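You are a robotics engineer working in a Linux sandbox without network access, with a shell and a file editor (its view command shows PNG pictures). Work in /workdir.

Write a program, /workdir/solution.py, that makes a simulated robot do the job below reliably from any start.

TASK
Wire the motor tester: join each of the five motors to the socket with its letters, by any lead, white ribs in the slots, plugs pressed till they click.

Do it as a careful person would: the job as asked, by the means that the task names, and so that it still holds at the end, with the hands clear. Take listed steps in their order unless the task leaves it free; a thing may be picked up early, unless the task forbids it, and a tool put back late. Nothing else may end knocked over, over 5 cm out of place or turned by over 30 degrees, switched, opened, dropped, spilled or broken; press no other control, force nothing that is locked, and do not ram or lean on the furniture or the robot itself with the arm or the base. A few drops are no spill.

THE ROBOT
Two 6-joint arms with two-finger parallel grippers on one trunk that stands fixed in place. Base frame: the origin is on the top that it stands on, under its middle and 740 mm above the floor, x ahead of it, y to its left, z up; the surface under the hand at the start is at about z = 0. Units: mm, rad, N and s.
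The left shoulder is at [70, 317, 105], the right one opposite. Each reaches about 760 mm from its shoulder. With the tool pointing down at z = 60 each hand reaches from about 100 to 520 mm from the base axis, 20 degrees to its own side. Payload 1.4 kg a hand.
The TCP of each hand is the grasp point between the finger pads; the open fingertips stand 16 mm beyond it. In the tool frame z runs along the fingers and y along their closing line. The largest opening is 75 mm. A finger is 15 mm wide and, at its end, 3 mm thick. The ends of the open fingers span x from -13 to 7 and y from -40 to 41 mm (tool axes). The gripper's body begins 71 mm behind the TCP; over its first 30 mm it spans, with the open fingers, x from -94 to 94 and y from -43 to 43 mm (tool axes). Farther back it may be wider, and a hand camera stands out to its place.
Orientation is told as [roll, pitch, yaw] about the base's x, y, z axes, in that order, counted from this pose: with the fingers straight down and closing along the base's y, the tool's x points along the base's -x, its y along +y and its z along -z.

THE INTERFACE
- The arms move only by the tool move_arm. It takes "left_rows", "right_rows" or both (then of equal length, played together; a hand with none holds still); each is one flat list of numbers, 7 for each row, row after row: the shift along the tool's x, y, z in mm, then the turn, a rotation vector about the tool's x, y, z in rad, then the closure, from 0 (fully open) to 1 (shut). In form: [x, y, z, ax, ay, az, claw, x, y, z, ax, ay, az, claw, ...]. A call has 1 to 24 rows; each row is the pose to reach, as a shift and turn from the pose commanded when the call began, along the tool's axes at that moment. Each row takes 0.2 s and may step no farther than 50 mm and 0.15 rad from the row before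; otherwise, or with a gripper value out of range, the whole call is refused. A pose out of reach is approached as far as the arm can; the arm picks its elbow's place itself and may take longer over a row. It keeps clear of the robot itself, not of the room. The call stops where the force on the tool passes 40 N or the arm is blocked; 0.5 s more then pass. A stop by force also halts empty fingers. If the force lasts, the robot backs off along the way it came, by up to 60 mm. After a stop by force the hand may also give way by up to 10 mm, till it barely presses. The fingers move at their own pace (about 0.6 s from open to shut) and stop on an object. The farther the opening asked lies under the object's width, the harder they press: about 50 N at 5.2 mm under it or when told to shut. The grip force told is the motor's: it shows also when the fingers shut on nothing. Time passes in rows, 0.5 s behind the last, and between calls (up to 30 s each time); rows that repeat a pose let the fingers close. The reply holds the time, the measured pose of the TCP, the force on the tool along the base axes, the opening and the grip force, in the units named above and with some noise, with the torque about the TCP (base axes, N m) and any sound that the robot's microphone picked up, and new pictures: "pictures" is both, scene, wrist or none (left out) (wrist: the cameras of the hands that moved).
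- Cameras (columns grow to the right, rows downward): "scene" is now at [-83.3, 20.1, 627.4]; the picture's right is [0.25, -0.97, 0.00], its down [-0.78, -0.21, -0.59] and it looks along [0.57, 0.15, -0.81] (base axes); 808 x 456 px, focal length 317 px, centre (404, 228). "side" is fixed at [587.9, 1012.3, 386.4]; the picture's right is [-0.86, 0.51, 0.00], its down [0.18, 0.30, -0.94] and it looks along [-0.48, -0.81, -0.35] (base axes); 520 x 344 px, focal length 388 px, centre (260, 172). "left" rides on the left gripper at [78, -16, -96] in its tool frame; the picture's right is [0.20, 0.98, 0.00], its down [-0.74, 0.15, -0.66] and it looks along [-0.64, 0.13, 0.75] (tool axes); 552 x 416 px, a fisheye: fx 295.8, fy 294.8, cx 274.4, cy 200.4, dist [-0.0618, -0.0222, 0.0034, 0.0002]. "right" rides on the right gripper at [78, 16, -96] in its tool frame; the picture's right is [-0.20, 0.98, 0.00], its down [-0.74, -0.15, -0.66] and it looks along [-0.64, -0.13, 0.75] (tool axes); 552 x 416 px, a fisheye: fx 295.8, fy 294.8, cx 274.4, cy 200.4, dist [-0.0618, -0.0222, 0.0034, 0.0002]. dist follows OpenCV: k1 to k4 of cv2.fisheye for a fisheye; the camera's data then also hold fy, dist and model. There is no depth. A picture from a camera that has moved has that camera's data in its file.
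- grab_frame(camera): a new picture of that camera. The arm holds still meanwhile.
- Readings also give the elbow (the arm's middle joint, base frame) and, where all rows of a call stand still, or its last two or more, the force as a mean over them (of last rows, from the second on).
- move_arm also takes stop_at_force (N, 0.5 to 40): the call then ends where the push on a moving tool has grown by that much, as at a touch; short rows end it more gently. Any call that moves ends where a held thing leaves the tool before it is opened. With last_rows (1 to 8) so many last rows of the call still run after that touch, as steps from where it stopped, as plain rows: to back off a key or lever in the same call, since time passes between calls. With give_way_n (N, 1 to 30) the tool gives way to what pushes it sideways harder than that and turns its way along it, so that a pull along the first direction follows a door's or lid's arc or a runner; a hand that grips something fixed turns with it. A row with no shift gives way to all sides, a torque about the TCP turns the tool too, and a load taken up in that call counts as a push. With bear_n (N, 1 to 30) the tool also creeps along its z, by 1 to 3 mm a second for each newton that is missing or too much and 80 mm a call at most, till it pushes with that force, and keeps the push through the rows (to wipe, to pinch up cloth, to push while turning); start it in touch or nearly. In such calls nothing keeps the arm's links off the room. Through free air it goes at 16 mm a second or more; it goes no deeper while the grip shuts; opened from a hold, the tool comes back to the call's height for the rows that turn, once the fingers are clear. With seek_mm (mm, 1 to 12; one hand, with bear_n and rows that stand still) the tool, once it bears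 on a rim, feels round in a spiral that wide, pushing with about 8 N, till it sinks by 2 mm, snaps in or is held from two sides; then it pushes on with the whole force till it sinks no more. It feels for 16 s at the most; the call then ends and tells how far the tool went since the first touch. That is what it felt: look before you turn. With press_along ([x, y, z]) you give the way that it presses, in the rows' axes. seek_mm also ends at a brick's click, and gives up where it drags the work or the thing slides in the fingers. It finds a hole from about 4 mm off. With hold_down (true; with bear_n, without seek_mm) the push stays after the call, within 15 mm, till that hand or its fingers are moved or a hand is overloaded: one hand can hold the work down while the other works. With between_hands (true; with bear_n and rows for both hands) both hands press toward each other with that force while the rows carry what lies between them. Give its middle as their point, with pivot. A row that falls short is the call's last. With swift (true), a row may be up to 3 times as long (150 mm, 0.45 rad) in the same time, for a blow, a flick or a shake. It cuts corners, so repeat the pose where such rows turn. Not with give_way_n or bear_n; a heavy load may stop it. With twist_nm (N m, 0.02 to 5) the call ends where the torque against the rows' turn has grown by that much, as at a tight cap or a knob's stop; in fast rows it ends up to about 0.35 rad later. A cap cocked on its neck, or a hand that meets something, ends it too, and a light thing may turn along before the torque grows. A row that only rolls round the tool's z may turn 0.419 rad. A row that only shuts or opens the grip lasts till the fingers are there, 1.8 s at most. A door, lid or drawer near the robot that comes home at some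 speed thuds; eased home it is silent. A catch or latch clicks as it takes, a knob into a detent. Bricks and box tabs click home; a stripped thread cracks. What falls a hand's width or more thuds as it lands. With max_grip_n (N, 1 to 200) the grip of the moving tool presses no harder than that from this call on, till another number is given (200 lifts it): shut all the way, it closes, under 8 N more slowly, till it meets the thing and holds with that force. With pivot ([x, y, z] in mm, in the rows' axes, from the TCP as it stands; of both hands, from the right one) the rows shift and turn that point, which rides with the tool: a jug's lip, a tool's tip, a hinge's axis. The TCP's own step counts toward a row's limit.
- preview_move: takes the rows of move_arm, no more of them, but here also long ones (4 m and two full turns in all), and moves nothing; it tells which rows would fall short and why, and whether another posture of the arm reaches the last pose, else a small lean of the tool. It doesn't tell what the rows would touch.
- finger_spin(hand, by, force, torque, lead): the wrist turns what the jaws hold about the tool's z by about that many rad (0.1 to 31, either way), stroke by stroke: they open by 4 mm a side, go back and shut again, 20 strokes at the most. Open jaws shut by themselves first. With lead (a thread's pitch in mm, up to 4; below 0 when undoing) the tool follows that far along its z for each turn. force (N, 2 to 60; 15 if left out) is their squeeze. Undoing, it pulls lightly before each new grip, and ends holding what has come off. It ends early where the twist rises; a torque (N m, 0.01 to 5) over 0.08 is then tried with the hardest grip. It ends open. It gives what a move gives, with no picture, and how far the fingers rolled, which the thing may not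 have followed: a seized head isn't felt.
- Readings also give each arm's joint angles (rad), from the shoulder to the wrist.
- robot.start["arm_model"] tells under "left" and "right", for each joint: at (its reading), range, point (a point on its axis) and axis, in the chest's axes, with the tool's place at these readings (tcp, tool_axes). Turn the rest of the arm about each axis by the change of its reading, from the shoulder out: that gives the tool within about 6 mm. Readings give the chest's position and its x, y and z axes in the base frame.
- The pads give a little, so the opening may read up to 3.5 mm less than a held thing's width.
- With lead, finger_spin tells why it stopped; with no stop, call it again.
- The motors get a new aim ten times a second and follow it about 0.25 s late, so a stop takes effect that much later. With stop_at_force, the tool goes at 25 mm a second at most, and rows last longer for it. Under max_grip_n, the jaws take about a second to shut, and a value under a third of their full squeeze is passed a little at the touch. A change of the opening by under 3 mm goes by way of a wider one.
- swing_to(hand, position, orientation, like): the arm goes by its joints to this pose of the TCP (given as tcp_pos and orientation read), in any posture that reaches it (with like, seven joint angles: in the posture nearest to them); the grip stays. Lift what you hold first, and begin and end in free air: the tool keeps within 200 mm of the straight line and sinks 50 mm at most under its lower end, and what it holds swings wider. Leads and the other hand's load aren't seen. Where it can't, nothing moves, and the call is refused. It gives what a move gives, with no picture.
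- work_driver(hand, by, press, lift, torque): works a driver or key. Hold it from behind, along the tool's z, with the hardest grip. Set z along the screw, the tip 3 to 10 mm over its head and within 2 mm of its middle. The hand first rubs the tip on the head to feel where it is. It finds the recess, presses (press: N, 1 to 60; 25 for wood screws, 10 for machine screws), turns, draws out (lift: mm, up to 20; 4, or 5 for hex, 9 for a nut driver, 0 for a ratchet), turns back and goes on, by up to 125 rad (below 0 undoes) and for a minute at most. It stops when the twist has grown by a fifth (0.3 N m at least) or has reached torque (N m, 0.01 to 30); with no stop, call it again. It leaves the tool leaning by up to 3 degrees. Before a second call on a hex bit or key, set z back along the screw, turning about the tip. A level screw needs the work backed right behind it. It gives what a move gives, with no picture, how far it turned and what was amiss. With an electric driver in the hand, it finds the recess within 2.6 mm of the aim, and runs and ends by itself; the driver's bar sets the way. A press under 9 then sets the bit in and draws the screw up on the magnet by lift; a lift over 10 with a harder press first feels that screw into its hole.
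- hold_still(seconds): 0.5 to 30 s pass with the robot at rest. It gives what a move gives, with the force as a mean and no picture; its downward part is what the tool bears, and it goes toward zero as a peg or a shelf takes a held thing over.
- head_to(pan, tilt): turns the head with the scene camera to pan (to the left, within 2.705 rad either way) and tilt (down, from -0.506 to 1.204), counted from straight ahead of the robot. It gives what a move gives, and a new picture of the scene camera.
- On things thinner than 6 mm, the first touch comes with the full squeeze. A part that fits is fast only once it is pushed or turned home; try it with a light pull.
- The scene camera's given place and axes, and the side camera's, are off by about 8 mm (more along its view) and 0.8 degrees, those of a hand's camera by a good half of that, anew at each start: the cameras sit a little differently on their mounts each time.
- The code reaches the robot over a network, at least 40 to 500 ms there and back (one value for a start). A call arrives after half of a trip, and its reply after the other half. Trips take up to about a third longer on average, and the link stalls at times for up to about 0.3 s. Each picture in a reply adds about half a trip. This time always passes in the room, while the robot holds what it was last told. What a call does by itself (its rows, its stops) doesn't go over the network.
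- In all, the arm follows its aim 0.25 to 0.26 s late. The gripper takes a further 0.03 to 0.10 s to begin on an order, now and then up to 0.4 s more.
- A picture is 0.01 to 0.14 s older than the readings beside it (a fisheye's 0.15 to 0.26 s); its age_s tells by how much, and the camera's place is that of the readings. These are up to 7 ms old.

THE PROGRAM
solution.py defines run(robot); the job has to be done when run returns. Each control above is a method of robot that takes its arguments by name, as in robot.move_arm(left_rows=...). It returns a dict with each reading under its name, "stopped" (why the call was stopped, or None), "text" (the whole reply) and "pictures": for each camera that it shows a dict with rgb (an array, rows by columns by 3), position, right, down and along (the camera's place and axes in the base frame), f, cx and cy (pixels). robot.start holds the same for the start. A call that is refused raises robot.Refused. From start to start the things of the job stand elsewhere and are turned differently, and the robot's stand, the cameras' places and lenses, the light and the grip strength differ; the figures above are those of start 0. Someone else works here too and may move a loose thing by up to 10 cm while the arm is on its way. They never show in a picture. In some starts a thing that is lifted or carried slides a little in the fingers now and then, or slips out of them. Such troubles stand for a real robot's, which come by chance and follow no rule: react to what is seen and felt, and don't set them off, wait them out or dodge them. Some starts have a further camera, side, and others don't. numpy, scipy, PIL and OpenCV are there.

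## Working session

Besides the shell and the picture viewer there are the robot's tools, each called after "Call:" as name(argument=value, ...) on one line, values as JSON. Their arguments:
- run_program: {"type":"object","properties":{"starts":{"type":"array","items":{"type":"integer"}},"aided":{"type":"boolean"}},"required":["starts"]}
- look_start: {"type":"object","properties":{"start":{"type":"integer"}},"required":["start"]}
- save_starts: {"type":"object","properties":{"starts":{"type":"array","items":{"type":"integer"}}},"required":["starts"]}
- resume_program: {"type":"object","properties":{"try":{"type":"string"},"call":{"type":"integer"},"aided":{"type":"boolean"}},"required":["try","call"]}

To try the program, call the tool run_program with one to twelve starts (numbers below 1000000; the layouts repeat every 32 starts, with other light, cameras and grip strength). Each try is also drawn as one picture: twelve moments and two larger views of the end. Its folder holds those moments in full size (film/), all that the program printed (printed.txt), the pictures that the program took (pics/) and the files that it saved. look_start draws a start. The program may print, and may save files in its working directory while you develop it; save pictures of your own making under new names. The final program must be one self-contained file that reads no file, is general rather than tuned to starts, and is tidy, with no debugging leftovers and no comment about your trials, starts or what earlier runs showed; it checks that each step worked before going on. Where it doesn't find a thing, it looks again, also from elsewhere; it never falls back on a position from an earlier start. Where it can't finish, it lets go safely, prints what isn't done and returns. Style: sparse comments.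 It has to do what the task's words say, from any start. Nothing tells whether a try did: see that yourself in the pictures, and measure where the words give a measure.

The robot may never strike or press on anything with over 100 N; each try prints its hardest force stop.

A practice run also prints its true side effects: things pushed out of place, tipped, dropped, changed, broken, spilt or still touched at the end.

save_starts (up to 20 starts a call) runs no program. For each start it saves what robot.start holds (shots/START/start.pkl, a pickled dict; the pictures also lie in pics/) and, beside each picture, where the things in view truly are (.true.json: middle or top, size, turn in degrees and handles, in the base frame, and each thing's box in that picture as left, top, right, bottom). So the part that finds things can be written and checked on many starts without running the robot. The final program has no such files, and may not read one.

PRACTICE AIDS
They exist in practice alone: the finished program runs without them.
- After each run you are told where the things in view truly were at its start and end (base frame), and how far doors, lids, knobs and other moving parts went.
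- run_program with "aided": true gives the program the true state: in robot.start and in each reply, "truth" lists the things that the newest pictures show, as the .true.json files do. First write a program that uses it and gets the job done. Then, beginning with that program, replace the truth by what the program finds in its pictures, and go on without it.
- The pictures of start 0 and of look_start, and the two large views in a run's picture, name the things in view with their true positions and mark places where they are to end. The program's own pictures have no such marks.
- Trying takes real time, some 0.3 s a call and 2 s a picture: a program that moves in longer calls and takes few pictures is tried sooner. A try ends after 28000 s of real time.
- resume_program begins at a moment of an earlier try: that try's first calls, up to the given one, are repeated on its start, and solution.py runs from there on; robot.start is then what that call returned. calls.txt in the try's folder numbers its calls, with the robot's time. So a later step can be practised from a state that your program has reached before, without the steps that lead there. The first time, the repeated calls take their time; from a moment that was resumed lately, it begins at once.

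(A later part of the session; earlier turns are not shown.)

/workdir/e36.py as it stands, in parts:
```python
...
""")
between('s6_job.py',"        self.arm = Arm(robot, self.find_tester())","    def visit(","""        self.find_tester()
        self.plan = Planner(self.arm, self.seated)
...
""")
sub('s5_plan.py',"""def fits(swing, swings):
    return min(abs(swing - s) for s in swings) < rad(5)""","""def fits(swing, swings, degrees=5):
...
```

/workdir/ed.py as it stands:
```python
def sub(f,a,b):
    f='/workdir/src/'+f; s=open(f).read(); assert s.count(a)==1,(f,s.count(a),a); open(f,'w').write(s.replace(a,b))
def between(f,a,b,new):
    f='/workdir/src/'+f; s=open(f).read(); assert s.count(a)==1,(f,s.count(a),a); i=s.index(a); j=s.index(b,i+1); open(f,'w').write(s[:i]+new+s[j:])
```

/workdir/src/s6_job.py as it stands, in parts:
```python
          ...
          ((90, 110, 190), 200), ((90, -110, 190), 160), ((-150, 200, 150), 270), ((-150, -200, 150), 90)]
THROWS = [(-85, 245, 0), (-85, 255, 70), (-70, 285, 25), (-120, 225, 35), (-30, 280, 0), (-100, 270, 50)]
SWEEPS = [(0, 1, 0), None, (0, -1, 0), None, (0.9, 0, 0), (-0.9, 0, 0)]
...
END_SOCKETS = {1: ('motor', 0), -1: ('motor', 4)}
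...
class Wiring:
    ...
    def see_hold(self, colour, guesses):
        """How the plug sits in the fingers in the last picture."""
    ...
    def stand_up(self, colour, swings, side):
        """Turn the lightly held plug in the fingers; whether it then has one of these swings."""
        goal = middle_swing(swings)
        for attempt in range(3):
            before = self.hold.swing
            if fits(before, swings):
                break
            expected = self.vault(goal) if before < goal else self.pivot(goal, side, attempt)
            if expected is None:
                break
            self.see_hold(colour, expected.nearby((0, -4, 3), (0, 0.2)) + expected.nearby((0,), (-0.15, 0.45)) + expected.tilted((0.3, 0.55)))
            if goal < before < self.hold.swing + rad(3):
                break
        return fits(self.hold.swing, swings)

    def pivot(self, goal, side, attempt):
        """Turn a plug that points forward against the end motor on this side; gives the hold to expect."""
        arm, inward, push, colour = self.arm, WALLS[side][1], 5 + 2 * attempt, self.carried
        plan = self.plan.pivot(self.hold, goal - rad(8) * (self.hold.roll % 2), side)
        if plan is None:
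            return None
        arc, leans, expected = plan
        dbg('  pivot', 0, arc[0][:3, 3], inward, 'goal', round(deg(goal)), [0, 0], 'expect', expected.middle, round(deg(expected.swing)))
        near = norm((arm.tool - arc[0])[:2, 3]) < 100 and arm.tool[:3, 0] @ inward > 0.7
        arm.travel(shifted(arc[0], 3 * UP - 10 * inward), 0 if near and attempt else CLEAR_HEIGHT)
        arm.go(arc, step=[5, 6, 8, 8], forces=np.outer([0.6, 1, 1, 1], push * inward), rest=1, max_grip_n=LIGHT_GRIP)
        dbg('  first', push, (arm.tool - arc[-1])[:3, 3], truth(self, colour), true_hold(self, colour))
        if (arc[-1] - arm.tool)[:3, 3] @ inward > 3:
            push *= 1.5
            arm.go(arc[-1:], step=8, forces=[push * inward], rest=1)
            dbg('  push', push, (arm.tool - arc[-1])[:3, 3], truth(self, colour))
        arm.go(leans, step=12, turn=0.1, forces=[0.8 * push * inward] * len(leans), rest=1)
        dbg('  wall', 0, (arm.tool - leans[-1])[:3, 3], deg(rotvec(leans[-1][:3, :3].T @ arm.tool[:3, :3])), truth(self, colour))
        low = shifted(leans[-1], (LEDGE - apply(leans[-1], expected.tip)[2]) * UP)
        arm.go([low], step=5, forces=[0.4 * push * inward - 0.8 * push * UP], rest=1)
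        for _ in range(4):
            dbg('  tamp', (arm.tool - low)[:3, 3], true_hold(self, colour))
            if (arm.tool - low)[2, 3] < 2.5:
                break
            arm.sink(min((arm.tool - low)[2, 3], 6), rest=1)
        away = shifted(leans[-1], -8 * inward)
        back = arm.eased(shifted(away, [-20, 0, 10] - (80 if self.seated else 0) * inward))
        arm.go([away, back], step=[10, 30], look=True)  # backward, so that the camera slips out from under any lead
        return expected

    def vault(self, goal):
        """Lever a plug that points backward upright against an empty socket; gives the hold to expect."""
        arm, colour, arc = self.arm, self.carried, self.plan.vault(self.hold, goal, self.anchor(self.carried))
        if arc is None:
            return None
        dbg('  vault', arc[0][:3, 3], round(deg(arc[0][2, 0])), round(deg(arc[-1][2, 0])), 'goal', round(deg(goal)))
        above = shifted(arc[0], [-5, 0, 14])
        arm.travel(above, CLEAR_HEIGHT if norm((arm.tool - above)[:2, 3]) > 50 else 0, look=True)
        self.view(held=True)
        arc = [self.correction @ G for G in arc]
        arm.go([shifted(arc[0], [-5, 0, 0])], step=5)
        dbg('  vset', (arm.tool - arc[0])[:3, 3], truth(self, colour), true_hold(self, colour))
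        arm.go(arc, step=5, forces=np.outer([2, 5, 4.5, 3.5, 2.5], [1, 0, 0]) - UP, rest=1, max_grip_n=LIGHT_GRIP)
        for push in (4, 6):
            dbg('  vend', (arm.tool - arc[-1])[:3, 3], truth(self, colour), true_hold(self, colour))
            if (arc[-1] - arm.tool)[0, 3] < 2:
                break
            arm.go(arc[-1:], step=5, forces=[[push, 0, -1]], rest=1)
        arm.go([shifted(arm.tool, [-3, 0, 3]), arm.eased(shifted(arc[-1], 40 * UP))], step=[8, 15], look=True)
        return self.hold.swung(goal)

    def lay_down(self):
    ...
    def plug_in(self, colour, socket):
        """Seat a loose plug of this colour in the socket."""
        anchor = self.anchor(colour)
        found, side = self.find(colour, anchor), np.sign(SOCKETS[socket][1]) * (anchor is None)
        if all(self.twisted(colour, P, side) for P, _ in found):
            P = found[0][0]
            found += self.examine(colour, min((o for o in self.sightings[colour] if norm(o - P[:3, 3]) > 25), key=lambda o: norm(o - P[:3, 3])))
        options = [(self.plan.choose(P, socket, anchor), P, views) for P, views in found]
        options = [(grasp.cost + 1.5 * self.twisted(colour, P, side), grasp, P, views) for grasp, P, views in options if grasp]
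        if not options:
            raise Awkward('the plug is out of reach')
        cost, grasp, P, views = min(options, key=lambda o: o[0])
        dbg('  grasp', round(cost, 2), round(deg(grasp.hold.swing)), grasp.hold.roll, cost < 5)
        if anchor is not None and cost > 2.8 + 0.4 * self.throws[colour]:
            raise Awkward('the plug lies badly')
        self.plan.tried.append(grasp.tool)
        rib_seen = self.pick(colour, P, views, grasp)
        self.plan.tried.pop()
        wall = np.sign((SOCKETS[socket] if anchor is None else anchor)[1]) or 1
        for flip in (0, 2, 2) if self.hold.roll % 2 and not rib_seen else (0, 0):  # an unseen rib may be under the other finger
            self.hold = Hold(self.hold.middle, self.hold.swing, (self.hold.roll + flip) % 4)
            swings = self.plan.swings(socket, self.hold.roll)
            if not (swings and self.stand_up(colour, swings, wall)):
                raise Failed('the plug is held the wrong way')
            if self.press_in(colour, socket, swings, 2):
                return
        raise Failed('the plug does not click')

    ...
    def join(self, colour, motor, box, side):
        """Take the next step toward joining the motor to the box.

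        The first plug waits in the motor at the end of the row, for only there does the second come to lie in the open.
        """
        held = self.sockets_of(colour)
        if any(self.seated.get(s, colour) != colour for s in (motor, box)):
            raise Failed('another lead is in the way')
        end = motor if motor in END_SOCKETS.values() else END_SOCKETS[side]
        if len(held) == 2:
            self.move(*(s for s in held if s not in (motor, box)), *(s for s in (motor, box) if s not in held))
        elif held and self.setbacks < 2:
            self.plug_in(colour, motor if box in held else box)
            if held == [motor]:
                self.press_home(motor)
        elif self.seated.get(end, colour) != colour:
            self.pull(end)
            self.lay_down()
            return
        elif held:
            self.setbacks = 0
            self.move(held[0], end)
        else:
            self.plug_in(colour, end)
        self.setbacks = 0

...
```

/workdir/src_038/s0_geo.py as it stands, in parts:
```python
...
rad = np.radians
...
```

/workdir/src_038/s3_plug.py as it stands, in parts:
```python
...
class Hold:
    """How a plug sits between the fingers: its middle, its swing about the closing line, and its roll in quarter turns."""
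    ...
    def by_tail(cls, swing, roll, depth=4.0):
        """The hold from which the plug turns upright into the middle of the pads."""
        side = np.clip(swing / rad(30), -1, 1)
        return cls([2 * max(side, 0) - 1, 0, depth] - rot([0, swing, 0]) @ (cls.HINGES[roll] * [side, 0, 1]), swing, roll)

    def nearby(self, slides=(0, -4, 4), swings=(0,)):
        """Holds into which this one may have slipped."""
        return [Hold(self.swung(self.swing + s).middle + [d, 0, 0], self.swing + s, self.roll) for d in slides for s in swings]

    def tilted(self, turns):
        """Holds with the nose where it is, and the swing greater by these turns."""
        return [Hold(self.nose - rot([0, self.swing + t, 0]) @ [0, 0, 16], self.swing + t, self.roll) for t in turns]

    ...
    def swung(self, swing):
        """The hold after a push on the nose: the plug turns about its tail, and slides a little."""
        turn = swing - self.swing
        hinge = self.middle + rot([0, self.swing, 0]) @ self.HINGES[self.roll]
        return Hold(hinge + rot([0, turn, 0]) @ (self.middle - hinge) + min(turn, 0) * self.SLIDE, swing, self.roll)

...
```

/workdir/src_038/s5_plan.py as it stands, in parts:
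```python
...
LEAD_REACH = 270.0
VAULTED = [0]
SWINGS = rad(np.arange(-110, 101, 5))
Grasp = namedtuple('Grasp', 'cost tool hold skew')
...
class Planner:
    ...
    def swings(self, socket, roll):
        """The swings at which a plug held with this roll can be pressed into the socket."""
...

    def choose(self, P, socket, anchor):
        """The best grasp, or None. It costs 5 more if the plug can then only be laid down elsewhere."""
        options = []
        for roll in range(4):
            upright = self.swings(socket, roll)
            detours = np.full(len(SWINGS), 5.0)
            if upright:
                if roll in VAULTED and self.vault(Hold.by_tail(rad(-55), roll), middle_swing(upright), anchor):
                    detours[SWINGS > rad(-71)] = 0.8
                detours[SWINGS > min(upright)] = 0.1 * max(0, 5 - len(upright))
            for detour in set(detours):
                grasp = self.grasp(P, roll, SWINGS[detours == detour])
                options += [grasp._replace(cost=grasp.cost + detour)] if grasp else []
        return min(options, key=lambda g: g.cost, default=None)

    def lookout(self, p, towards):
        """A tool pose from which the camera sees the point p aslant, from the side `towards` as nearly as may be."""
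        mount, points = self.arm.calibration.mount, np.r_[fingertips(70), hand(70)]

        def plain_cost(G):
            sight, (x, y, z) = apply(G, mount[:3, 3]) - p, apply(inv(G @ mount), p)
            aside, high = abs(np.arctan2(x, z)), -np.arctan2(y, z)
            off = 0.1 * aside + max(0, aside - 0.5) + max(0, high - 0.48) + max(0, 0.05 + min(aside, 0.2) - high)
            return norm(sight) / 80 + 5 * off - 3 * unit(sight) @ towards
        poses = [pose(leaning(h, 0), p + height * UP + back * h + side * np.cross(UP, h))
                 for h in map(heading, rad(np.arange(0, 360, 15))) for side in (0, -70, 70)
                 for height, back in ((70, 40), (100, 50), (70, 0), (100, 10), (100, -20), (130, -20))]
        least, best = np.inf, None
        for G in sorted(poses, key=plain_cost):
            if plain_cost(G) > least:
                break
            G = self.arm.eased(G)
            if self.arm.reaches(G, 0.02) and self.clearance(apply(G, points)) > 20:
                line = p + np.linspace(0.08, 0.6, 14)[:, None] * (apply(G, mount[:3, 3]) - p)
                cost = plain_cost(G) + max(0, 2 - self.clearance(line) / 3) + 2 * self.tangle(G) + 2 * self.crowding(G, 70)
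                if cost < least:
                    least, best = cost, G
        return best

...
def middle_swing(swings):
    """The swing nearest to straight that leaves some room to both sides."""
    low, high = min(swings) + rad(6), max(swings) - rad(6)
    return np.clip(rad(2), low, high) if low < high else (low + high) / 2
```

```bash
cd /workdir && python3 - <<'E'
from ed import *
sub('s5_plan.py',"VAULTED = [0]\n","")
between('s5_plan.py','    def choose(self, P, socket, anchor):','    def lookout(','''    def choose(self, P, socket, anchor, relaying):
        """The best grasp, or None. `relaying` is the cost of one after which the plug can only be laid down elsewhere."""
        options = []
        for roll in range(4):
            upright = self.swings(socket, roll)
            detours = np.full(len(SWINGS), float(relaying))
            if upright:
                if self.vault(Hold.by_tail(rad(-55), roll), middle_swing(upright), anchor):
                    detours[SWINGS > rad(-71)] = 0.3 if roll % 2 else 0.6
                detours[SWINGS > min(upright)] = 0
                detours += 0.1 * max(0, 5 - len(upright))
            for detour in set(detours):
                grasp = self.grasp(P, roll, SWINGS[detours == detour])
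                options += [grasp._replace(cost=grasp.cost + detour)] if grasp else []
        return min(options, key=lambda g: g.cost, default=None)

''')
sub('s6_job.py',"THROWS = [(-85, 245, 0),","THROWS = [(-85, 258, 0),")
between('s6_job.py',"            expected = self.vault(goal) if before","            if goal < before <","""            guesses = self.vault(goal) if before < goal else self.pivot(goal, side, attempt)
            if guesses is None:
                break
            self.see_hold(colour, guesses)
""")
sub('s6_job.py','against the end motor on this side; gives the hold to expect."""','against the end motor on this side; gives the holds to expect."""')
sub('s6_job.py',"""any lead
        return expected
""","""any lead
        return expected.nearby((0, -4, 3), (0, 0.2)) + expected.nearby((0,), (-0.15, 0.45)) + expected.tilted((0.3, 0.55))
""")
sub('s6_job.py','against an empty socket; gives the hold to expect."""','against an empty socket; gives the holds to expect."""')
sub('s6_job.py',"        return self.hold.swung(goal)\n","""        expected = self.hold.swung(goal)
        expected = Hold(expected.middle + [2, 0, -5.5], goal, expected.roll)
        return expected.nearby((0, -4, 3), (0, -0.2)) + expected.tilted((0.15, -0.3)) + self.hold.nearby((0,), (0, 0.4))
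""")
sub('s6_job.py',"        options = [(self.plan.choose(P, socket, anchor), P, views) for P, views in found]\n","""        relaying = 2.4 if anchor is not None and self.throws[colour] > 1 and not self.setbacks else 5
        options = [(self.plan.choose(P, socket, anchor, relaying), P, views) for P, views in found]
""")
sub('s6_job.py',"        end = motor if motor in END_SOCKETS.values() else END_SOCKETS[side]\n","""        other_side = self.throws[colour] % 5 > 2 and self.seated.get(END_SOCKETS[-side], colour) == colour
        end = END_SOCKETS[-side if other_side else side]
""")
E
grep -n "cost < 5" src/s6_job.py; cat b.sh; echo "CAP=1500" | ./b.sh; python3 -c "import solution"
```

```text
557:        dbg('  grasp', round(cost, 2), round(deg(grasp.hold.swing)), grasp.hold.roll, cost < 5)
#!/bin/bash
# dev build: parts + debug helpers + stdin
cd /workdir; cat src/s[0-9]*.py src/dbg.py - > solution.py
```

Call:
run_program(starts=[35,39,40,46,48,50,52,58,60,63,32,45], aided=true)

```text
start 35: the program ran to its end; ended at 862 s after 344 calls; force stops 0; side effects: none; picture: runs/039_start35/film.png
truly, at the start (base frame, mm): red-plugged lead middle [138.0, 647.0, 3.0]; red lead plug middle [126.0, 540.0, 6.0], turned 6.0 degrees; red lead plug middle [170.0, 544.0, 6.0], turned 6.0 degrees; blue-plugged lead middle [167.0, 588.0, 12.0]; blue lead plug middle [127.0, 489.0, 6.0], turned -4.0 degrees; blue lead plug middle [171.0, 486.0, 6.0], turned -4.0 degrees; green-plugged lead middle [309.0, 613.0, 3.0]; green lead plug middle [339.0, 509.0, 6.0], turned 28.0 degrees; green lead plug middle [378.0, 529.0, 6.0], turned 28.0 degrees; yellow-plugged lead middle [68.0, -59.0, 3.0]; yellow lead plug middle [62.0, 49.0, 6.0], turned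 172.0 degrees; yellow lead plug middle [105.0, 43.0, 6.0], turned 172.0 degrees; orange-plugged lead middle [386.0, -90.0, 3.0]; orange lead plug middle [317.0, -7.0, 6.0], turned -152.0 degrees; orange lead plug middle [356.0, 14.0, 6.0], turned -152.0 degrees; wiring chart middle [542.0, 284.0, 133.0], turned -94.0 degrees
truly, at the end (base frame, mm): red-plugged lead middle [296.0, 374.0, 86.0]; red lead plug middle [192.0, 370.0, 48.0], turned -90.0 degrees; red lead plug middle [302.0, 340.0, 69.0], turned -90.0 degrees; blue-plugged lead middle [269.0, 277.0, 74.0]; blue lead plug middle [192.0, 320.0, 48.0], turned -90.0 degrees; blue lead plug middle [302.0, 200.0, 69.0], turned -90.0 degrees; green-plugged lead middle [269.0, 337.0, 72.0]; green lead plug middle [192.0, 270.0, 48.0], turned -90.0 degrees; green lead plug middle [302.0, 410.0, 69.0], turned -88.0 degrees; yellow-plugged lead middle [258.0, 131.0, 69.0]; yellow lead plug middle [192.0, 220.0, 48.0], turned -90.0 degrees; yellow lead plug middle [302.0, 130.0, 69.0], turned -90.0 degrees; orange-plugged lead middle [289.0, 192.0, 67.0]; orange lead plug middle [192.0, 170.0, 49.0], turned -90.0 degrees; orange lead plug middle [302.0, 270.0, 69.0], turned -90.0 degrees; ring gear middle [240.0, -265.0, 14.0], turned -90.0 degrees
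open []
seated 10 t 861.6

start 39: the program ran to its end; ended at 1053 s after 406 calls; force stops 0; side effects: none; picture: runs/039_start39/film.png
truly, at the start (base frame, mm): red-plugged lead middle [91.0, 650.0, 3.0]; red lead plug middle [125.0, 548.0, 6.0], turned 30.0 degrees; red lead plug middle [163.0, 570.0, 6.0], turned 30.0 degrees; blue-plugged lead middle [250.0, 677.0, 5.0]; blue lead plug middle [219.0, 570.0, 6.0], turned -6.0 degrees; blue lead plug middle [251.0, 576.0, 7.0], turned -16.0 degrees; green-plugged lead middle [274.0, 681.0, 4.0]; green lead plug middle [309.0, 580.0, 6.0], turned 30.0 degrees; green lead plug middle [348.0, 601.0, 6.0], turned 33.0 degrees; yellow-plugged lead middle [175.0, -31.0, 3.0]; yellow lead plug middle [114.0, 59.0, 6.0], turned -158.0 degrees; yellow lead plug middle [155.0, 76.0, 6.0], turned -158.0 degrees; orange-plugged lead middle [321.0, -24.0, 3.0]; orange lead plug middle [349.0, 81.0, 6.0], turned 153.0 degrees; orange lead plug middle [388.0, 61.0, 6.0], turned 153.0 degrees; wiring chart middle [517.0, 393.0, 133.0], turned -82.0 degrees
truly, at the end (base frame, mm): red-plugged lead middle [285.0, 421.0, 61.0]; red lead plug middle [192.0, 420.0, 48.0], turned -90.0 degrees; red lead plug middle [302.0, 390.0, 69.0], turned -90.0 degrees; blue-plugged lead middle [247.0, 278.0, 77.0]; blue lead plug middle [192.0, 370.0, 49.0], turned -89.0 degrees; blue lead plug middle [302.0, 250.0, 69.0], turned -90.0 degrees; green-plugged lead middle [270.0, 382.0, 83.0]; green lead plug middle [192.0, 320.0, 48.0], turned -90.0 degrees; green lead plug middle [302.0, 460.0, 69.0], turned -90.0 degrees; yellow-plugged lead middle [288.0, 241.0, 66.0]; yellow lead plug middle [192.0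, 220.0, 48.0], turned -90.0 degrees; yellow lead plug middle [302.0, 320.0, 69.0], turned -90.0 degrees; orange-plugged lead middle [262.0, 183.0, 69.0]; orange lead plug middle [192.0, 270.0, 48.0], turned -91.0 degrees; orange lead plug middle [302.0, 180.0, 69.0], turned -90.0 degrees; ring gear middle [240.0, -215.0, 14.0], turned -90.0 degrees
open []
seated 10 t 1052.4

start 40: the program ran to its end; ended at 1528 s after 521 calls; force stops 0; side effects: none; picture: runs/039_start40/film.png
truly, at the start (base frame, mm): red-plugged lead middle [156.0, 587.0, 3.0]; red lead plug middle [138.0, 480.0, 6.0], turned 2.0 degrees; red lead plug middle [182.0, 482.0, 6.0], turned 2.0 degrees; blue-plugged lead middle [333.0, 633.0, 4.0]; blue lead plug middle [278.0, 539.0, 6.0], turned -17.0 degrees; blue lead plug middle [320.0, 526.0, 6.0], turned -18.0 degrees; green-plugged lead middle [379.0, 616.0, 4.0]; green lead plug middle [373.0, 510.0, 6.0], turned 8.0 degrees; green lead plug middle [416.0, 512.0, 6.0], turned 10.0 degrees; yellow-plugged lead middle [120.0, 39.0, 3.0]; yellow lead plug middle [73.0, 136.0, 6.0], turned -166.0 degrees; yellow lead plug middle [116.0, 147.0, 6.0], turned -166.0 degrees; orange-plugged lead middle [330.0, -71.0, 3.0]; orange lead plug middle [309.0, 35.0, 6.0], turned 180.0 degrees; orange lead plug middle [353.0, 34.0, 6.0], turned 180.0 degrees; ring gear middle [290.0, -265.0, 14.0], turned -90.0 degrees
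truly, at the end (base frame, mm): red-plugged lead middle [294.0, 71.0, 44.0]; red lead plug middle [275.0, 38.0, 8.0], turned -18.0 degrees; red lead plug middle [352.0, 130.0, 69.0], turned -90.0 degrees; blue-plugged lead middle [342.0, 281.0, 68.0]; blue lead plug middle [242.0, 320.0, 48.0], turned -90.0 degrees; blue lead plug middle [352.0, 200.0, 70.0], turned -90.0 degrees; green-plugged lead middle [317.0, 532.0, 4.0]; green lead plug middle [412.0, 492.0, 6.0], turned -121.0 degrees; green lead plug middle [421.0, 513.0, 8.0], turned -97.0 degrees; yellow-plugged lead middle [125.0, 41.0, 3.0]; yellow lead plug middle [73.0, 136.0, 6.0], turned -162.0 degrees; yellow lead plug middle [115.0, 149.0, 6.0], turned -166.0 degrees; orange-plugged lead middle [330.0, -71.0, 3.0]; orange lead plug middle [309.0, 35.0, 6.0], turned 179.0 degrees; orange lead plug middle [353.0, 34.0, 6.0], turned 180.0 degrees; ring gear middle [290.0, -265.0, 14.0], turned -90.0 degrees
seated 3 t 1526.1

start 46: the program ran to its end; ended at 1245 s after 446 calls; force stops 0; side effects: none; picture: runs/039_start46/film.png
truly, at the start (base frame, mm): red-plugged lead middle [111.0, 543.0, 3.0]; red lead plug middle [41.0, 461.0, 6.0], turned -28.0 degrees; red lead plug middle [80.0, 440.0, 6.0], turned -28.0 degrees; blue-plugged lead middle [256.0, 550.0, 4.0]; blue lead plug middle [219.0, 445.0, 6.0], turned -11.0 degrees; blue lead plug middle [249.0, 450.0, 6.0], turned -18.0 degrees; green-plugged lead middle [314.0, 546.0, 4.0]; green lead plug middle [306.0, 442.0, 6.0], turned 9.0 degrees; green lead plug middle [348.0, 441.0, 6.0], turned 9.0 degrees; yellow-plugged lead middle [143.0, -159.0, 3.0]; yellow lead plug middle [122.0, -53.0, 6.0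], turned 180.0 degrees; yellow lead plug middle [166.0, -53.0, 6.0], turned 180.0 degrees; orange-plugged lead middle [388.0, -98.0, 3.0]; orange lead plug middle [325.0, -11.0, 6.0], turned -156.0 degrees; orange lead plug middle [365.0, 7.0, 6.0], turned -156.0 degrees; ring gear middle [240.0, -315.0, 14.0], turned -90.0 degrees
truly, at the end (base frame, mm): red-plugged lead middle [263.0, 278.0, 106.0]; red lead plug middle [192.0, 220.0, 48.0], turned -90.0 degrees; red lead plug middle [301.0, 360.0, 69.0], turned -90.0 degrees; blue-plugged lead middle [267.0, 226.0, 71.0]; blue lead plug middle [192.0, 270.0, 48.0], turned -90.0 degrees; blue lead plug middle [302.0, 150.0, 69.0], turned -90.0 degrees; green-plugged lead middle [250.0, 289.0, 77.0]; green lead plug middle [302.0, 290.0, 69.0], turned -90.0 degrees; green lead plug middle [192.0, 320.0, 48.0], turned -89.0 degrees; yellow-plugged lead middle [288.0, 142.0, 68.0]; yellow lead plug middle [192.0, 120.0, 48.0], turned -91.0 degrees; yellow lead plug middle [302.0, 220.0, 69.0], turned -90.0 degrees; orange-plugged lead middle [262.0, 84.0, 69.0]; orange lead plug middle [192.0, 170.0, 48.0], turned -91.0 degrees; orange lead plug middle [302.0, 80.0, 69.0], turned -90.0 degrees; ring gear middle [240.0, -315.0, 14.0], turned -90.0 degrees
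open []
seated 10 t 1244.1

start 48: the program ran to its end; ended at 1517 s after 602 calls; force stops 0; side effects: rig green lead is still touched; picture: runs/039_start48/film.png
truly, at the start (base frame, mm): red-plugged lead middle [194.0, 589.0, 3.0]; red lead plug middle [182.0, 482.0, 6.0], turned 5.0 degrees; red lead plug middle [225.0, 486.0, 6.0], turned 5.0 degrees; blue-plugged lead middle [327.0, 604.0, 4.0]; blue lead plug middle [276.0, 508.0, 6.0], turned -13.0 degrees; blue lead plug middle [320.0, 496.0, 6.0], turned -18.0 degrees; green-plugged lead middle [349.0, 617.0, 5.0]; green lead plug middle [364.0, 506.0, 7.0], turned 19.0 degrees; green lead plug middle [413.0, 531.0, 6.0], turned 21.0 degrees; yellow-plugged lead middle [182.0, 42.0, 3.0]; yellow lead plug middle [104.0, 114.0, 6.0], turned -141.0 degrees; yellow lead plug middle [138.0, 142.0, 6.0], turned -141.0 degrees; orange-plugged lead middle [301.0, -79.0, 3.0]; orange lead plug middle [281.0, 27.0, 6.0], turned 179.0 degrees; orange lead plug middle [325.0, 26.0, 6.0], turned 179.0 degrees; ring gear middle [290.0, -265.0, 14.0], turned -90.0 degrees
truly, at the end (base frame, mm): red-plugged lead middle [352.0, 374.0, 86.0]; red lead plug middle [244.0, 370.0, 50.0], turned -90.0 degrees; red lead plug middle [352.0, 340.0, 69.0], turned -90.0 degrees; blue-plugged lead middle [341.0, 295.0, 85.0]; blue lead plug middle [242.0, 320.0, 48.0], turned -90.0 degrees; blue lead plug middle [352.0, 200.0, 69.0], turned -89.0 degrees; green-plugged lead middle [287.0, 350.0, 135.0]; green lead plug middle [352.0, 410.0, 69.0], turned -91.0 degrees; green lead plug middle [242.0, 270.0, 48.0], turned -91.0 degrees; yellow-plugged lead middle [310.0, 137.0, 63.0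]; yellow lead plug middle [242.0, 220.0, 48.0], turned -91.0 degrees; yellow lead plug middle [352.0, 130.0, 69.0], turned -90.0 degrees; orange-plugged lead middle [339.0, 196.0, 64.0]; orange lead plug middle [242.0, 170.0, 48.0], turned -90.0 degrees; orange lead plug middle [352.0, 270.0, 69.0], turned -90.0 degrees; ring gear middle [290.0, -265.0, 14.0], turned -90.0 degrees
seated 10 t 1516.8

start 50: the program ran to its end; ended at 880 s after 357 calls; force stops 0; side effects: none; picture: runs/039_start50/film.png
truly, at the start (base frame, mm): red-plugged lead middle [200.0, 626.0, 3.0]; red lead plug middle [167.0, 524.0, 6.0], turned -6.0 degrees; red lead plug middle [211.0, 519.0, 6.0], turned -3.0 degrees; blue-plugged lead middle [237.0, 618.0, 5.0]; blue lead plug middle [258.0, 515.0, 6.0], turned 24.0 degrees; blue lead plug middle [292.0, 524.0, 6.0], turned 19.0 degrees; green-plugged lead middle [467.0, 621.0, 3.0]; green lead plug middle [415.0, 525.0, 6.0], turned -17.0 degrees; green lead plug middle [457.0, 512.0, 6.0], turned -17.0 degrees; yellow-plugged lead middle [107.0, -38.0, 3.0]; yellow lead plug middle [79.0, 66.0, 6.0], turned -177.0 degrees; yellow lead plug middle [123.0, 69.0, 6.0], turned -177.0 degrees; orange-plugged lead middle [341.0, -88.0, 3.0]; orange lead plug middle [270.0, -7.0, 6.0], turned -151.0 degrees; orange lead plug middle [308.0, 15.0, 6.0], turned -151.0 degrees; ring gear middle [290.0, -265.0, 14.0], turned -90.0 degrees
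truly, at the end (base frame, mm): red-plugged lead middle [337.0, 396.0, 78.0]; red lead plug middle [242.0, 370.0, 48.0], turned -90.0 degrees; red lead plug middle [352.0, 340.0, 69.0], turned -89.0 degrees; blue-plugged lead middle [311.0, 267.0, 62.0]; blue lead plug middle [243.0, 320.0, 48.0], turned -90.0 degrees; blue lead plug middle [352.0, 200.0, 70.0], turned -89.0 degrees; green-plugged lead middle [281.0, 359.0, 67.0]; green lead plug middle [242.0, 270.0, 48.0], turned -90.0 degrees; green lead plug middle [352.0, 410.0, 69.0], turned -90.0 degrees; yellow-plugged lead middle [317.0, 145.0, 58.0]; yellow lead plug middle [242.0, 220.0, 49.0], turned -90.0 degrees; yellow lead plug middle [352.0, 130.0, 69.0], turned -90.0 degrees; orange-plugged lead middle [337.0, 191.0, 64.0]; orange lead plug middle [242.0, 170.0, 49.0], turned -90.0 degrees; orange lead plug middle [352.0, 270.0, 69.0], turned -90.0 degrees; ring gear middle [290.0, -265.0, 14.0], turned -90.0 degrees
open []
seated 10 t 879.3

start 52: the program ran to its end; ended at 969 s after 380 calls; force stops 0; side effects: none; picture: runs/039_start52/film.png
truly, at the start (base frame, mm): red-plugged lead middle [129.0, 609.0, 3.0]; red lead plug middle [174.0, 511.0, 6.0], turned 36.0 degrees; red lead plug middle [209.0, 537.0, 6.0], turned 36.0 degrees; blue-plugged lead middle [254.0, 648.0, 4.0]; blue lead plug middle [269.0, 543.0, 6.0], turned 22.0 degrees; blue lead plug middle [317.0, 557.0, 7.0], turned 23.0 degrees; green-plugged lead middle [315.0, 594.0, 3.0]; green lead plug middle [288.0, 494.0, 6.0], turned 4.0 degrees; green lead plug middle [333.0, 483.0, 6.0], turned -3.0 degrees; yellow-plugged lead middle [114.0, -6.0, 3.0]; yellow lead plug middle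 [80.0, 97.0, 6.0], turned -174.0 degrees; yellow lead plug middle [124.0, 102.0, 6.0], turned -174.0 degrees; orange-plugged lead middle [196.0, -53.0, 3.0]; orange lead plug middle [244.0, 44.0, 6.0], turned 142.0 degrees; orange lead plug middle [279.0, 17.0, 6.0], turned 142.0 degrees; ring gear middle [290.0, -265.0, 14.0], turned -90.0 degrees
truly, at the end (base frame, mm): red-plugged lead middle [320.0, 326.0, 95.0]; red lead plug middle [242.0, 270.0, 48.0], turned -90.0 degrees; red lead plug middle [352.0, 410.0, 69.0], turned -90.0 degrees; blue-plugged lead middle [332.0, 400.0, 75.0]; blue lead plug middle [242.0, 370.0, 48.0], turned -90.0 degrees; blue lead plug middle [352.0, 340.0, 69.0], turned -90.0 degrees; green-plugged lead middle [337.0, 285.0, 79.0]; green lead plug middle [242.0, 320.0, 48.0], turned -90.0 degrees; green lead plug middle [352.0, 200.0, 69.0], turned -90.0 degrees; yellow-plugged lead middle [316.0, 144.0, 57.0]; yellow lead plug middle [242.0, 220.0, 48.0], turned -90.0 degrees; yellow lead plug middle [352.0, 130.0, 69.0], turned -90.0 degrees; orange-plugged lead middle [338.0, 193.0, 65.0]; orange lead plug middle [242.0, 170.0, 48.0], turned -91.0 degrees; orange lead plug middle [352.0, 270.0, 69.0], turned -91.0 degrees; ring gear middle [290.0, -265.0, 14.0], turned -90.0 degrees
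open []
seated 10 t 968.2

start 58: the program ran to its end; ended at 1505 s after 506 calls; force stops 1, the hardest at 40 N; side effects: none; picture: runs/039_start58/film.png
truly, at the start (base frame, mm): red-plugged lead middle [218.0, 611.0, 4.0]; red lead plug middle [192.0, 507.0, 6.0], turned -3.0 degrees; red lead plug middle [236.0, 503.0, 6.0], turned -2.0 degrees; blue-plugged lead middle [249.0, 546.0, 3.0]; blue lead plug middle [206.0, 449.0, 6.0], turned -11.0 degrees; blue lead plug middle [248.0, 436.0, 6.0], turned -12.0 degrees; green-plugged lead middle [397.0, 599.0, 3.0]; green lead plug middle [354.0, 500.0, 6.0], turned -12.0 degrees; green lead plug middle [397.0, 491.0, 6.0], turned -12.0 degrees; yellow-plugged lead middle [169.0, 18.0, 4.0]; yellow lead plug middle [100.0, 100.0, 6.0], turned -150.0 degrees; yellow lead plug middle [139.0, 122.0, 6.0], turned -150.0 degrees; orange-plugged lead middle [248.0, -99.0, 3.0]; orange lead plug middle [228.0, 7.0, 6.0], turned 179.0 degrees; orange lead plug middle [272.0, 7.0, 6.0], turned 179.0 degrees; ring gear middle [290.0, -315.0, 14.0], turned -90.0 degrees
truly, at the end (base frame, mm): red-plugged lead middle [264.0, 587.0, 3.0]; red lead plug middle [192.0, 505.0, 6.0], turned -23.0 degrees; red lead plug middle [265.0, 472.0, 6.0], turned -12.0 degrees; blue-plugged lead middle [346.0, 430.0, 39.0]; blue lead plug middle [269.0, 532.0, 9.0], turned 169.0 degrees; blue lead plug middle [352.0, 360.0, 69.0], turned -90.0 degrees; green-plugged lead middle [397.0, 599.0, 3.0]; green lead plug middle [354.0, 500.0, 6.0], turned -12.0 degrees; green lead plug middle [397.0, 491.0, 6.0], turned -12.0 degrees; yellow-plugged lead middle [188.0, 30.0, 5.0]; yellow lead plug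 middle [100.0, 100.0, 6.0], turned -141.0 degrees; yellow lead plug middle [142.0, 121.0, 6.0], turned -134.0 degrees; orange-plugged lead middle [309.0, 30.0, 50.0]; orange lead plug middle [217.0, -54.0, 8.0], turned 95.0 degrees; orange lead plug middle [352.0, 80.0, 69.0], turned -90.0 degrees; ring gear middle [290.0, -315.0, 14.0], turned -90.0 degrees
seated 2 t 1503.3

start 60: the program ran to its end; ended at 1532 s after 632 calls; force stops 0; side effects: none; picture: runs/039_start60/film.png
truly, at the start (base frame, mm): red-plugged lead middle [116.0, 571.0, 3.0]; red lead plug middle [122.0, 464.0, 6.0], turned 15.0 degrees; red lead plug middle [164.0, 475.0, 6.0], turned 15.0 degrees; blue-plugged lead middle [293.0, 550.0, 4.0]; blue lead plug middle [262.0, 446.0, 6.0], turned -5.0 degrees; blue lead plug middle [306.0, 442.0, 6.0], turned -3.0 degrees; green-plugged lead middle [346.0, 581.0, 4.0]; green lead plug middle [369.0, 477.0, 6.0], turned 25.0 degrees; green lead plug middle [411.0, 492.0, 6.0], turned 24.0 degrees; yellow-plugged lead middle [137.0, -112.0, 3.0]; yellow lead plug middle [102.0, -10.0, 6.0], turned -173.0 degrees; yellow lead plug middle [146.0, -4.0, 6.0], turned -173.0 degrees; orange-plugged lead middle [223.0, -120.0, 3.0]; orange lead plug middle [257.0, -17.0, 6.0], turned 150.0 degrees; orange lead plug middle [295.0, -39.0, 6.0], turned 150.0 degrees; ring gear middle [290.0, -315.0, 14.0], turned -90.0 degrees
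truly, at the end (base frame, mm): red-plugged lead middle [115.0, 571.0, 3.0]; red lead plug middle [122.0, 464.0, 6.0], turned 15.0 degrees; red lead plug middle [160.0, 474.0, 6.0], turned 15.0 degrees; blue-plugged lead middle [341.0, 242.0, 81.0]; blue lead plug middle [242.0, 270.0, 48.0], turned -91.0 degrees; blue lead plug middle [352.0, 150.0, 69.0], turned -90.0 degrees; green-plugged lead middle [333.0, 404.0, 42.0]; green lead plug middle [255.0, 456.0, 9.0], turned -47.0 degrees; green lead plug middle [352.0, 360.0, 69.0], turned -90.0 degrees; yellow-plugged lead middle [314.0, 83.0, 72.0]; yellow lead plug middle [242.0, 169.0, 49.0], turned -91.0 degrees; yellow lead plug middle [352.0, 80.0, 69.0], turned -90.0 degrees; orange-plugged lead middle [340.0, 143.0, 68.0]; orange lead plug middle [242.0, 120.0, 48.0], turned -91.0 degrees; orange lead plug middle [352.0, 220.0, 69.0], turned -90.0 degrees; ring gear middle [290.0, -315.0, 14.0], turned -90.0 degrees
seated 7 t 1531.6

start 63: the program ran to its end; ended at 1230 s after 436 calls; force stops 0; side effects: none; picture: runs/039_start63/film.png
truly, at the start (base frame, mm): red-plugged lead middle [171.0, 530.0, 3.0]; red lead plug middle [99.0, 450.0, 6.0], turned -30.0 degrees; red lead plug middle [139.0, 426.0, 6.0], turned -29.0 degrees; blue-plugged lead middle [215.0, 601.0, 4.0]; blue lead plug middle [241.0, 497.0, 6.0], turned 25.0 degrees; blue lead plug middle [281.0, 514.0, 6.0], turned 26.0 degrees; green-plugged lead middle [382.0, 597.0, 3.0]; green lead plug middle [392.0, 489.0, 6.0], turned 17.0 degrees; green lead plug middle [434.0, 502.0, 6.0], turned 17.0 degrees; yellow-plugged lead middle [104.0, -48.0, 3.0]; yellow lead plug middle [134.0, 56.0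, 6.0], turned 152.0 degrees; yellow lead plug middle [173.0, 35.0, 6.0], turned 152.0 degrees; orange-plugged lead middle [427.0, -78.0, 3.0]; orange lead plug middle [368.0, 13.0, 6.0], turned -159.0 degrees; orange lead plug middle [409.0, 29.0, 6.0], turned -159.0 degrees; ring gear middle [290.0, -265.0, 14.0], turned -90.0 degrees
truly, at the end (base frame, mm): red-plugged lead middle [442.0, 405.0, 15.0]; red lead plug middle [404.0, 396.0, 19.0], turned 81.0 degrees; red lead plug middle [325.0, 462.0, 6.0], turned 77.0 degrees; blue-plugged lead middle [339.0, 285.0, 75.0]; blue lead plug middle [242.0, 320.0, 48.0], turned -90.0 degrees; blue lead plug middle [352.0, 200.0, 69.0], turned -90.0 degrees; green-plugged lead middle [332.0, 400.0, 73.0]; green lead plug middle [242.0, 370.0, 48.0], turned -90.0 degrees; green lead plug middle [352.0, 341.0, 70.0], turned -89.0 degrees; yellow-plugged lead middle [338.0, 238.0, 80.0]; yellow lead plug middle [352.0, 270.0, 69.0], turned -89.0 degrees; yellow lead plug middle [242.0, 170.0, 49.0], turned -90.0 degrees; orange-plugged lead middle [304.0, 338.0, 64.0]; orange lead plug middle [351.0, 410.0, 70.0], turned -88.0 degrees; orange lead plug middle [242.0, 270.0, 48.0], turned -89.0 degrees; ring gear middle [290.0, -265.0, 14.0], turned -90.0 degrees
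open ['ZR']
seated 8 t 1229.9

start 32: the program ran to its end; ended at 1084 s after 411 calls; force stops 0; side effects: none; picture: runs/039_start32/film.png
truly, at the start (base frame, mm): red-plugged lead middle [182.0, 601.0, 3.0]; red lead plug middle [186.0, 494.0, 6.0], turned 14.0 degrees; red lead plug middle [229.0, 504.0, 6.0], turned 14.0 degrees; blue-plugged lead middle [299.0, 609.0, 3.0]; blue lead plug middle [278.0, 503.0, 6.0], turned 0.0 degrees; blue lead plug middle [322.0, 503.0, 6.0], turned 0.0 degrees; green-plugged lead middle [399.0, 597.0, 3.0]; green lead plug middle [386.0, 489.0, 6.0], turned 5.0 degrees; green lead plug middle [430.0, 493.0, 6.0], turned 5.0 degrees; yellow-plugged lead middle [126.0, 26.0, 3.0]; yellow lead plug middle [103.0, 132.0, 6.0], turned -179.0 degrees; yellow lead plug middle [147.0, 132.0, 6.0], turned -179.0 degrees; orange-plugged lead middle [343.0, -84.0, 3.0]; orange lead plug middle [336.0, 24.0, 6.0], turned 172.0 degrees; orange lead plug middle [380.0, 18.0, 6.0], turned 172.0 degrees; ring gear middle [290.0, -265.0, 14.0], turned -90.0 degrees
truly, at the end (base frame, mm): red-plugged lead middle [336.0, 373.0, 60.0]; red lead plug middle [242.0, 370.0, 48.0], turned -90.0 degrees; red lead plug middle [352.0, 340.0, 69.0], turned -90.0 degrees; blue-plugged lead middle [302.0, 264.0, 60.0]; blue lead plug middle [242.0, 320.0, 48.0], turned -90.0 degrees; blue lead plug middle [352.0, 200.0, 69.0], turned -90.0 degrees; green-plugged lead middle [321.0, 332.0, 72.0]; green lead plug middle [242.0, 270.0, 49.0], turned -89.0 degrees; green lead plug middle [352.0, 410.0, 70.0], turned -90.0 degrees; yellow-plugged lead middle [305.0, 129.0, 70.0]; yellow lead plug middle [242.0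, 220.0, 49.0], turned -89.0 degrees; yellow lead plug middle [352.0, 130.0, 69.0], turned -90.0 degrees; orange-plugged lead middle [339.0, 192.0, 66.0]; orange lead plug middle [242.0, 170.0, 48.0], turned -90.0 degrees; orange lead plug middle [352.0, 270.0, 69.0], turned -90.0 degrees; ring gear middle [290.0, -265.0, 14.0], turned -90.0 degrees
open []
seated 10 t 1083.0

start 45: the program ran to its end; ended at 67 s after 19 calls; force stops 0; side effects: none; picture: runs/039_start45/film.png
truly, at the start (base frame, mm): red-plugged lead middle [224.0, 618.0, 3.0]; red lead plug middle [166.0, 527.0, 6.0], turned -21.0 degrees; red lead plug middle [207.0, 511.0, 6.0], turned -21.0 degrees; blue-plugged lead middle [297.0, 615.0, 3.0]; blue lead plug middle [251.0, 518.0, 6.0], turned -14.0 degrees; blue lead plug middle [293.0, 507.0, 6.0], turned -14.0 degrees; green-plugged lead middle [387.0, 618.0, 3.0]; green lead plug middle [408.0, 512.0, 6.0], turned 23.0 degrees; green lead plug middle [449.0, 529.0, 6.0], turned 23.0 degrees; yellow-plugged lead middle [94.0, 28.0, 3.0]; yellow lead plug middle [71.0, 134.0, 6.0], turned -180.0 degrees; yellow lead plug middle [115.0, 134.0, 6.0], turned -180.0 degrees; orange-plugged lead middle [349.0, -68.0, 3.0]; orange lead plug middle [355.0, 41.0, 6.0], turned 165.0 degrees; orange lead plug middle [397.0, 29.0, 6.0], turned 165.0 degrees; ring gear middle [290.0, -265.0, 14.0], turned -90.0 degrees
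truly, at the end (base frame, mm): red-plugged lead middle [224.0, 618.0, 3.0]; red lead plug middle [166.0, 527.0, 6.0], turned -21.0 degrees; red lead plug middle [207.0, 511.0, 6.0], turned -21.0 degrees; blue-plugged lead middle [297.0, 615.0, 3.0]; blue lead plug middle [251.0, 518.0, 6.0], turned -14.0 degrees; blue lead plug middle [293.0, 507.0, 6.0], turned -14.0 degrees; green-plugged lead middle [387.0, 618.0, 3.0]; green lead plug middle [408.0, 512.0, 6.0], turned 23.0 degrees; green lead plug middle [449.0, 529.0, 6.0], turned 23.0 degrees; yellow-plugged lead middle [94.0, 28.0, 3.0]; yellow lead plug middle [71.0, 134.0, 6.0], turned -180.0 degrees; yellow lead plug middle [115.0, 134.0, 6.0], turned -180.0 degrees; orange-plugged lead middle [349.0, -68.0, 3.0]; orange lead plug middle [355.0, 41.0, 6.0], turned 165.0 degrees; orange lead plug middle [397.0, 29.0, 6.0], turned 165.0 degrees; ring gear middle [290.0, -265.0, 14.0], turned -90.0 degrees
Nothing is wired: the tester's letters can't be read
```

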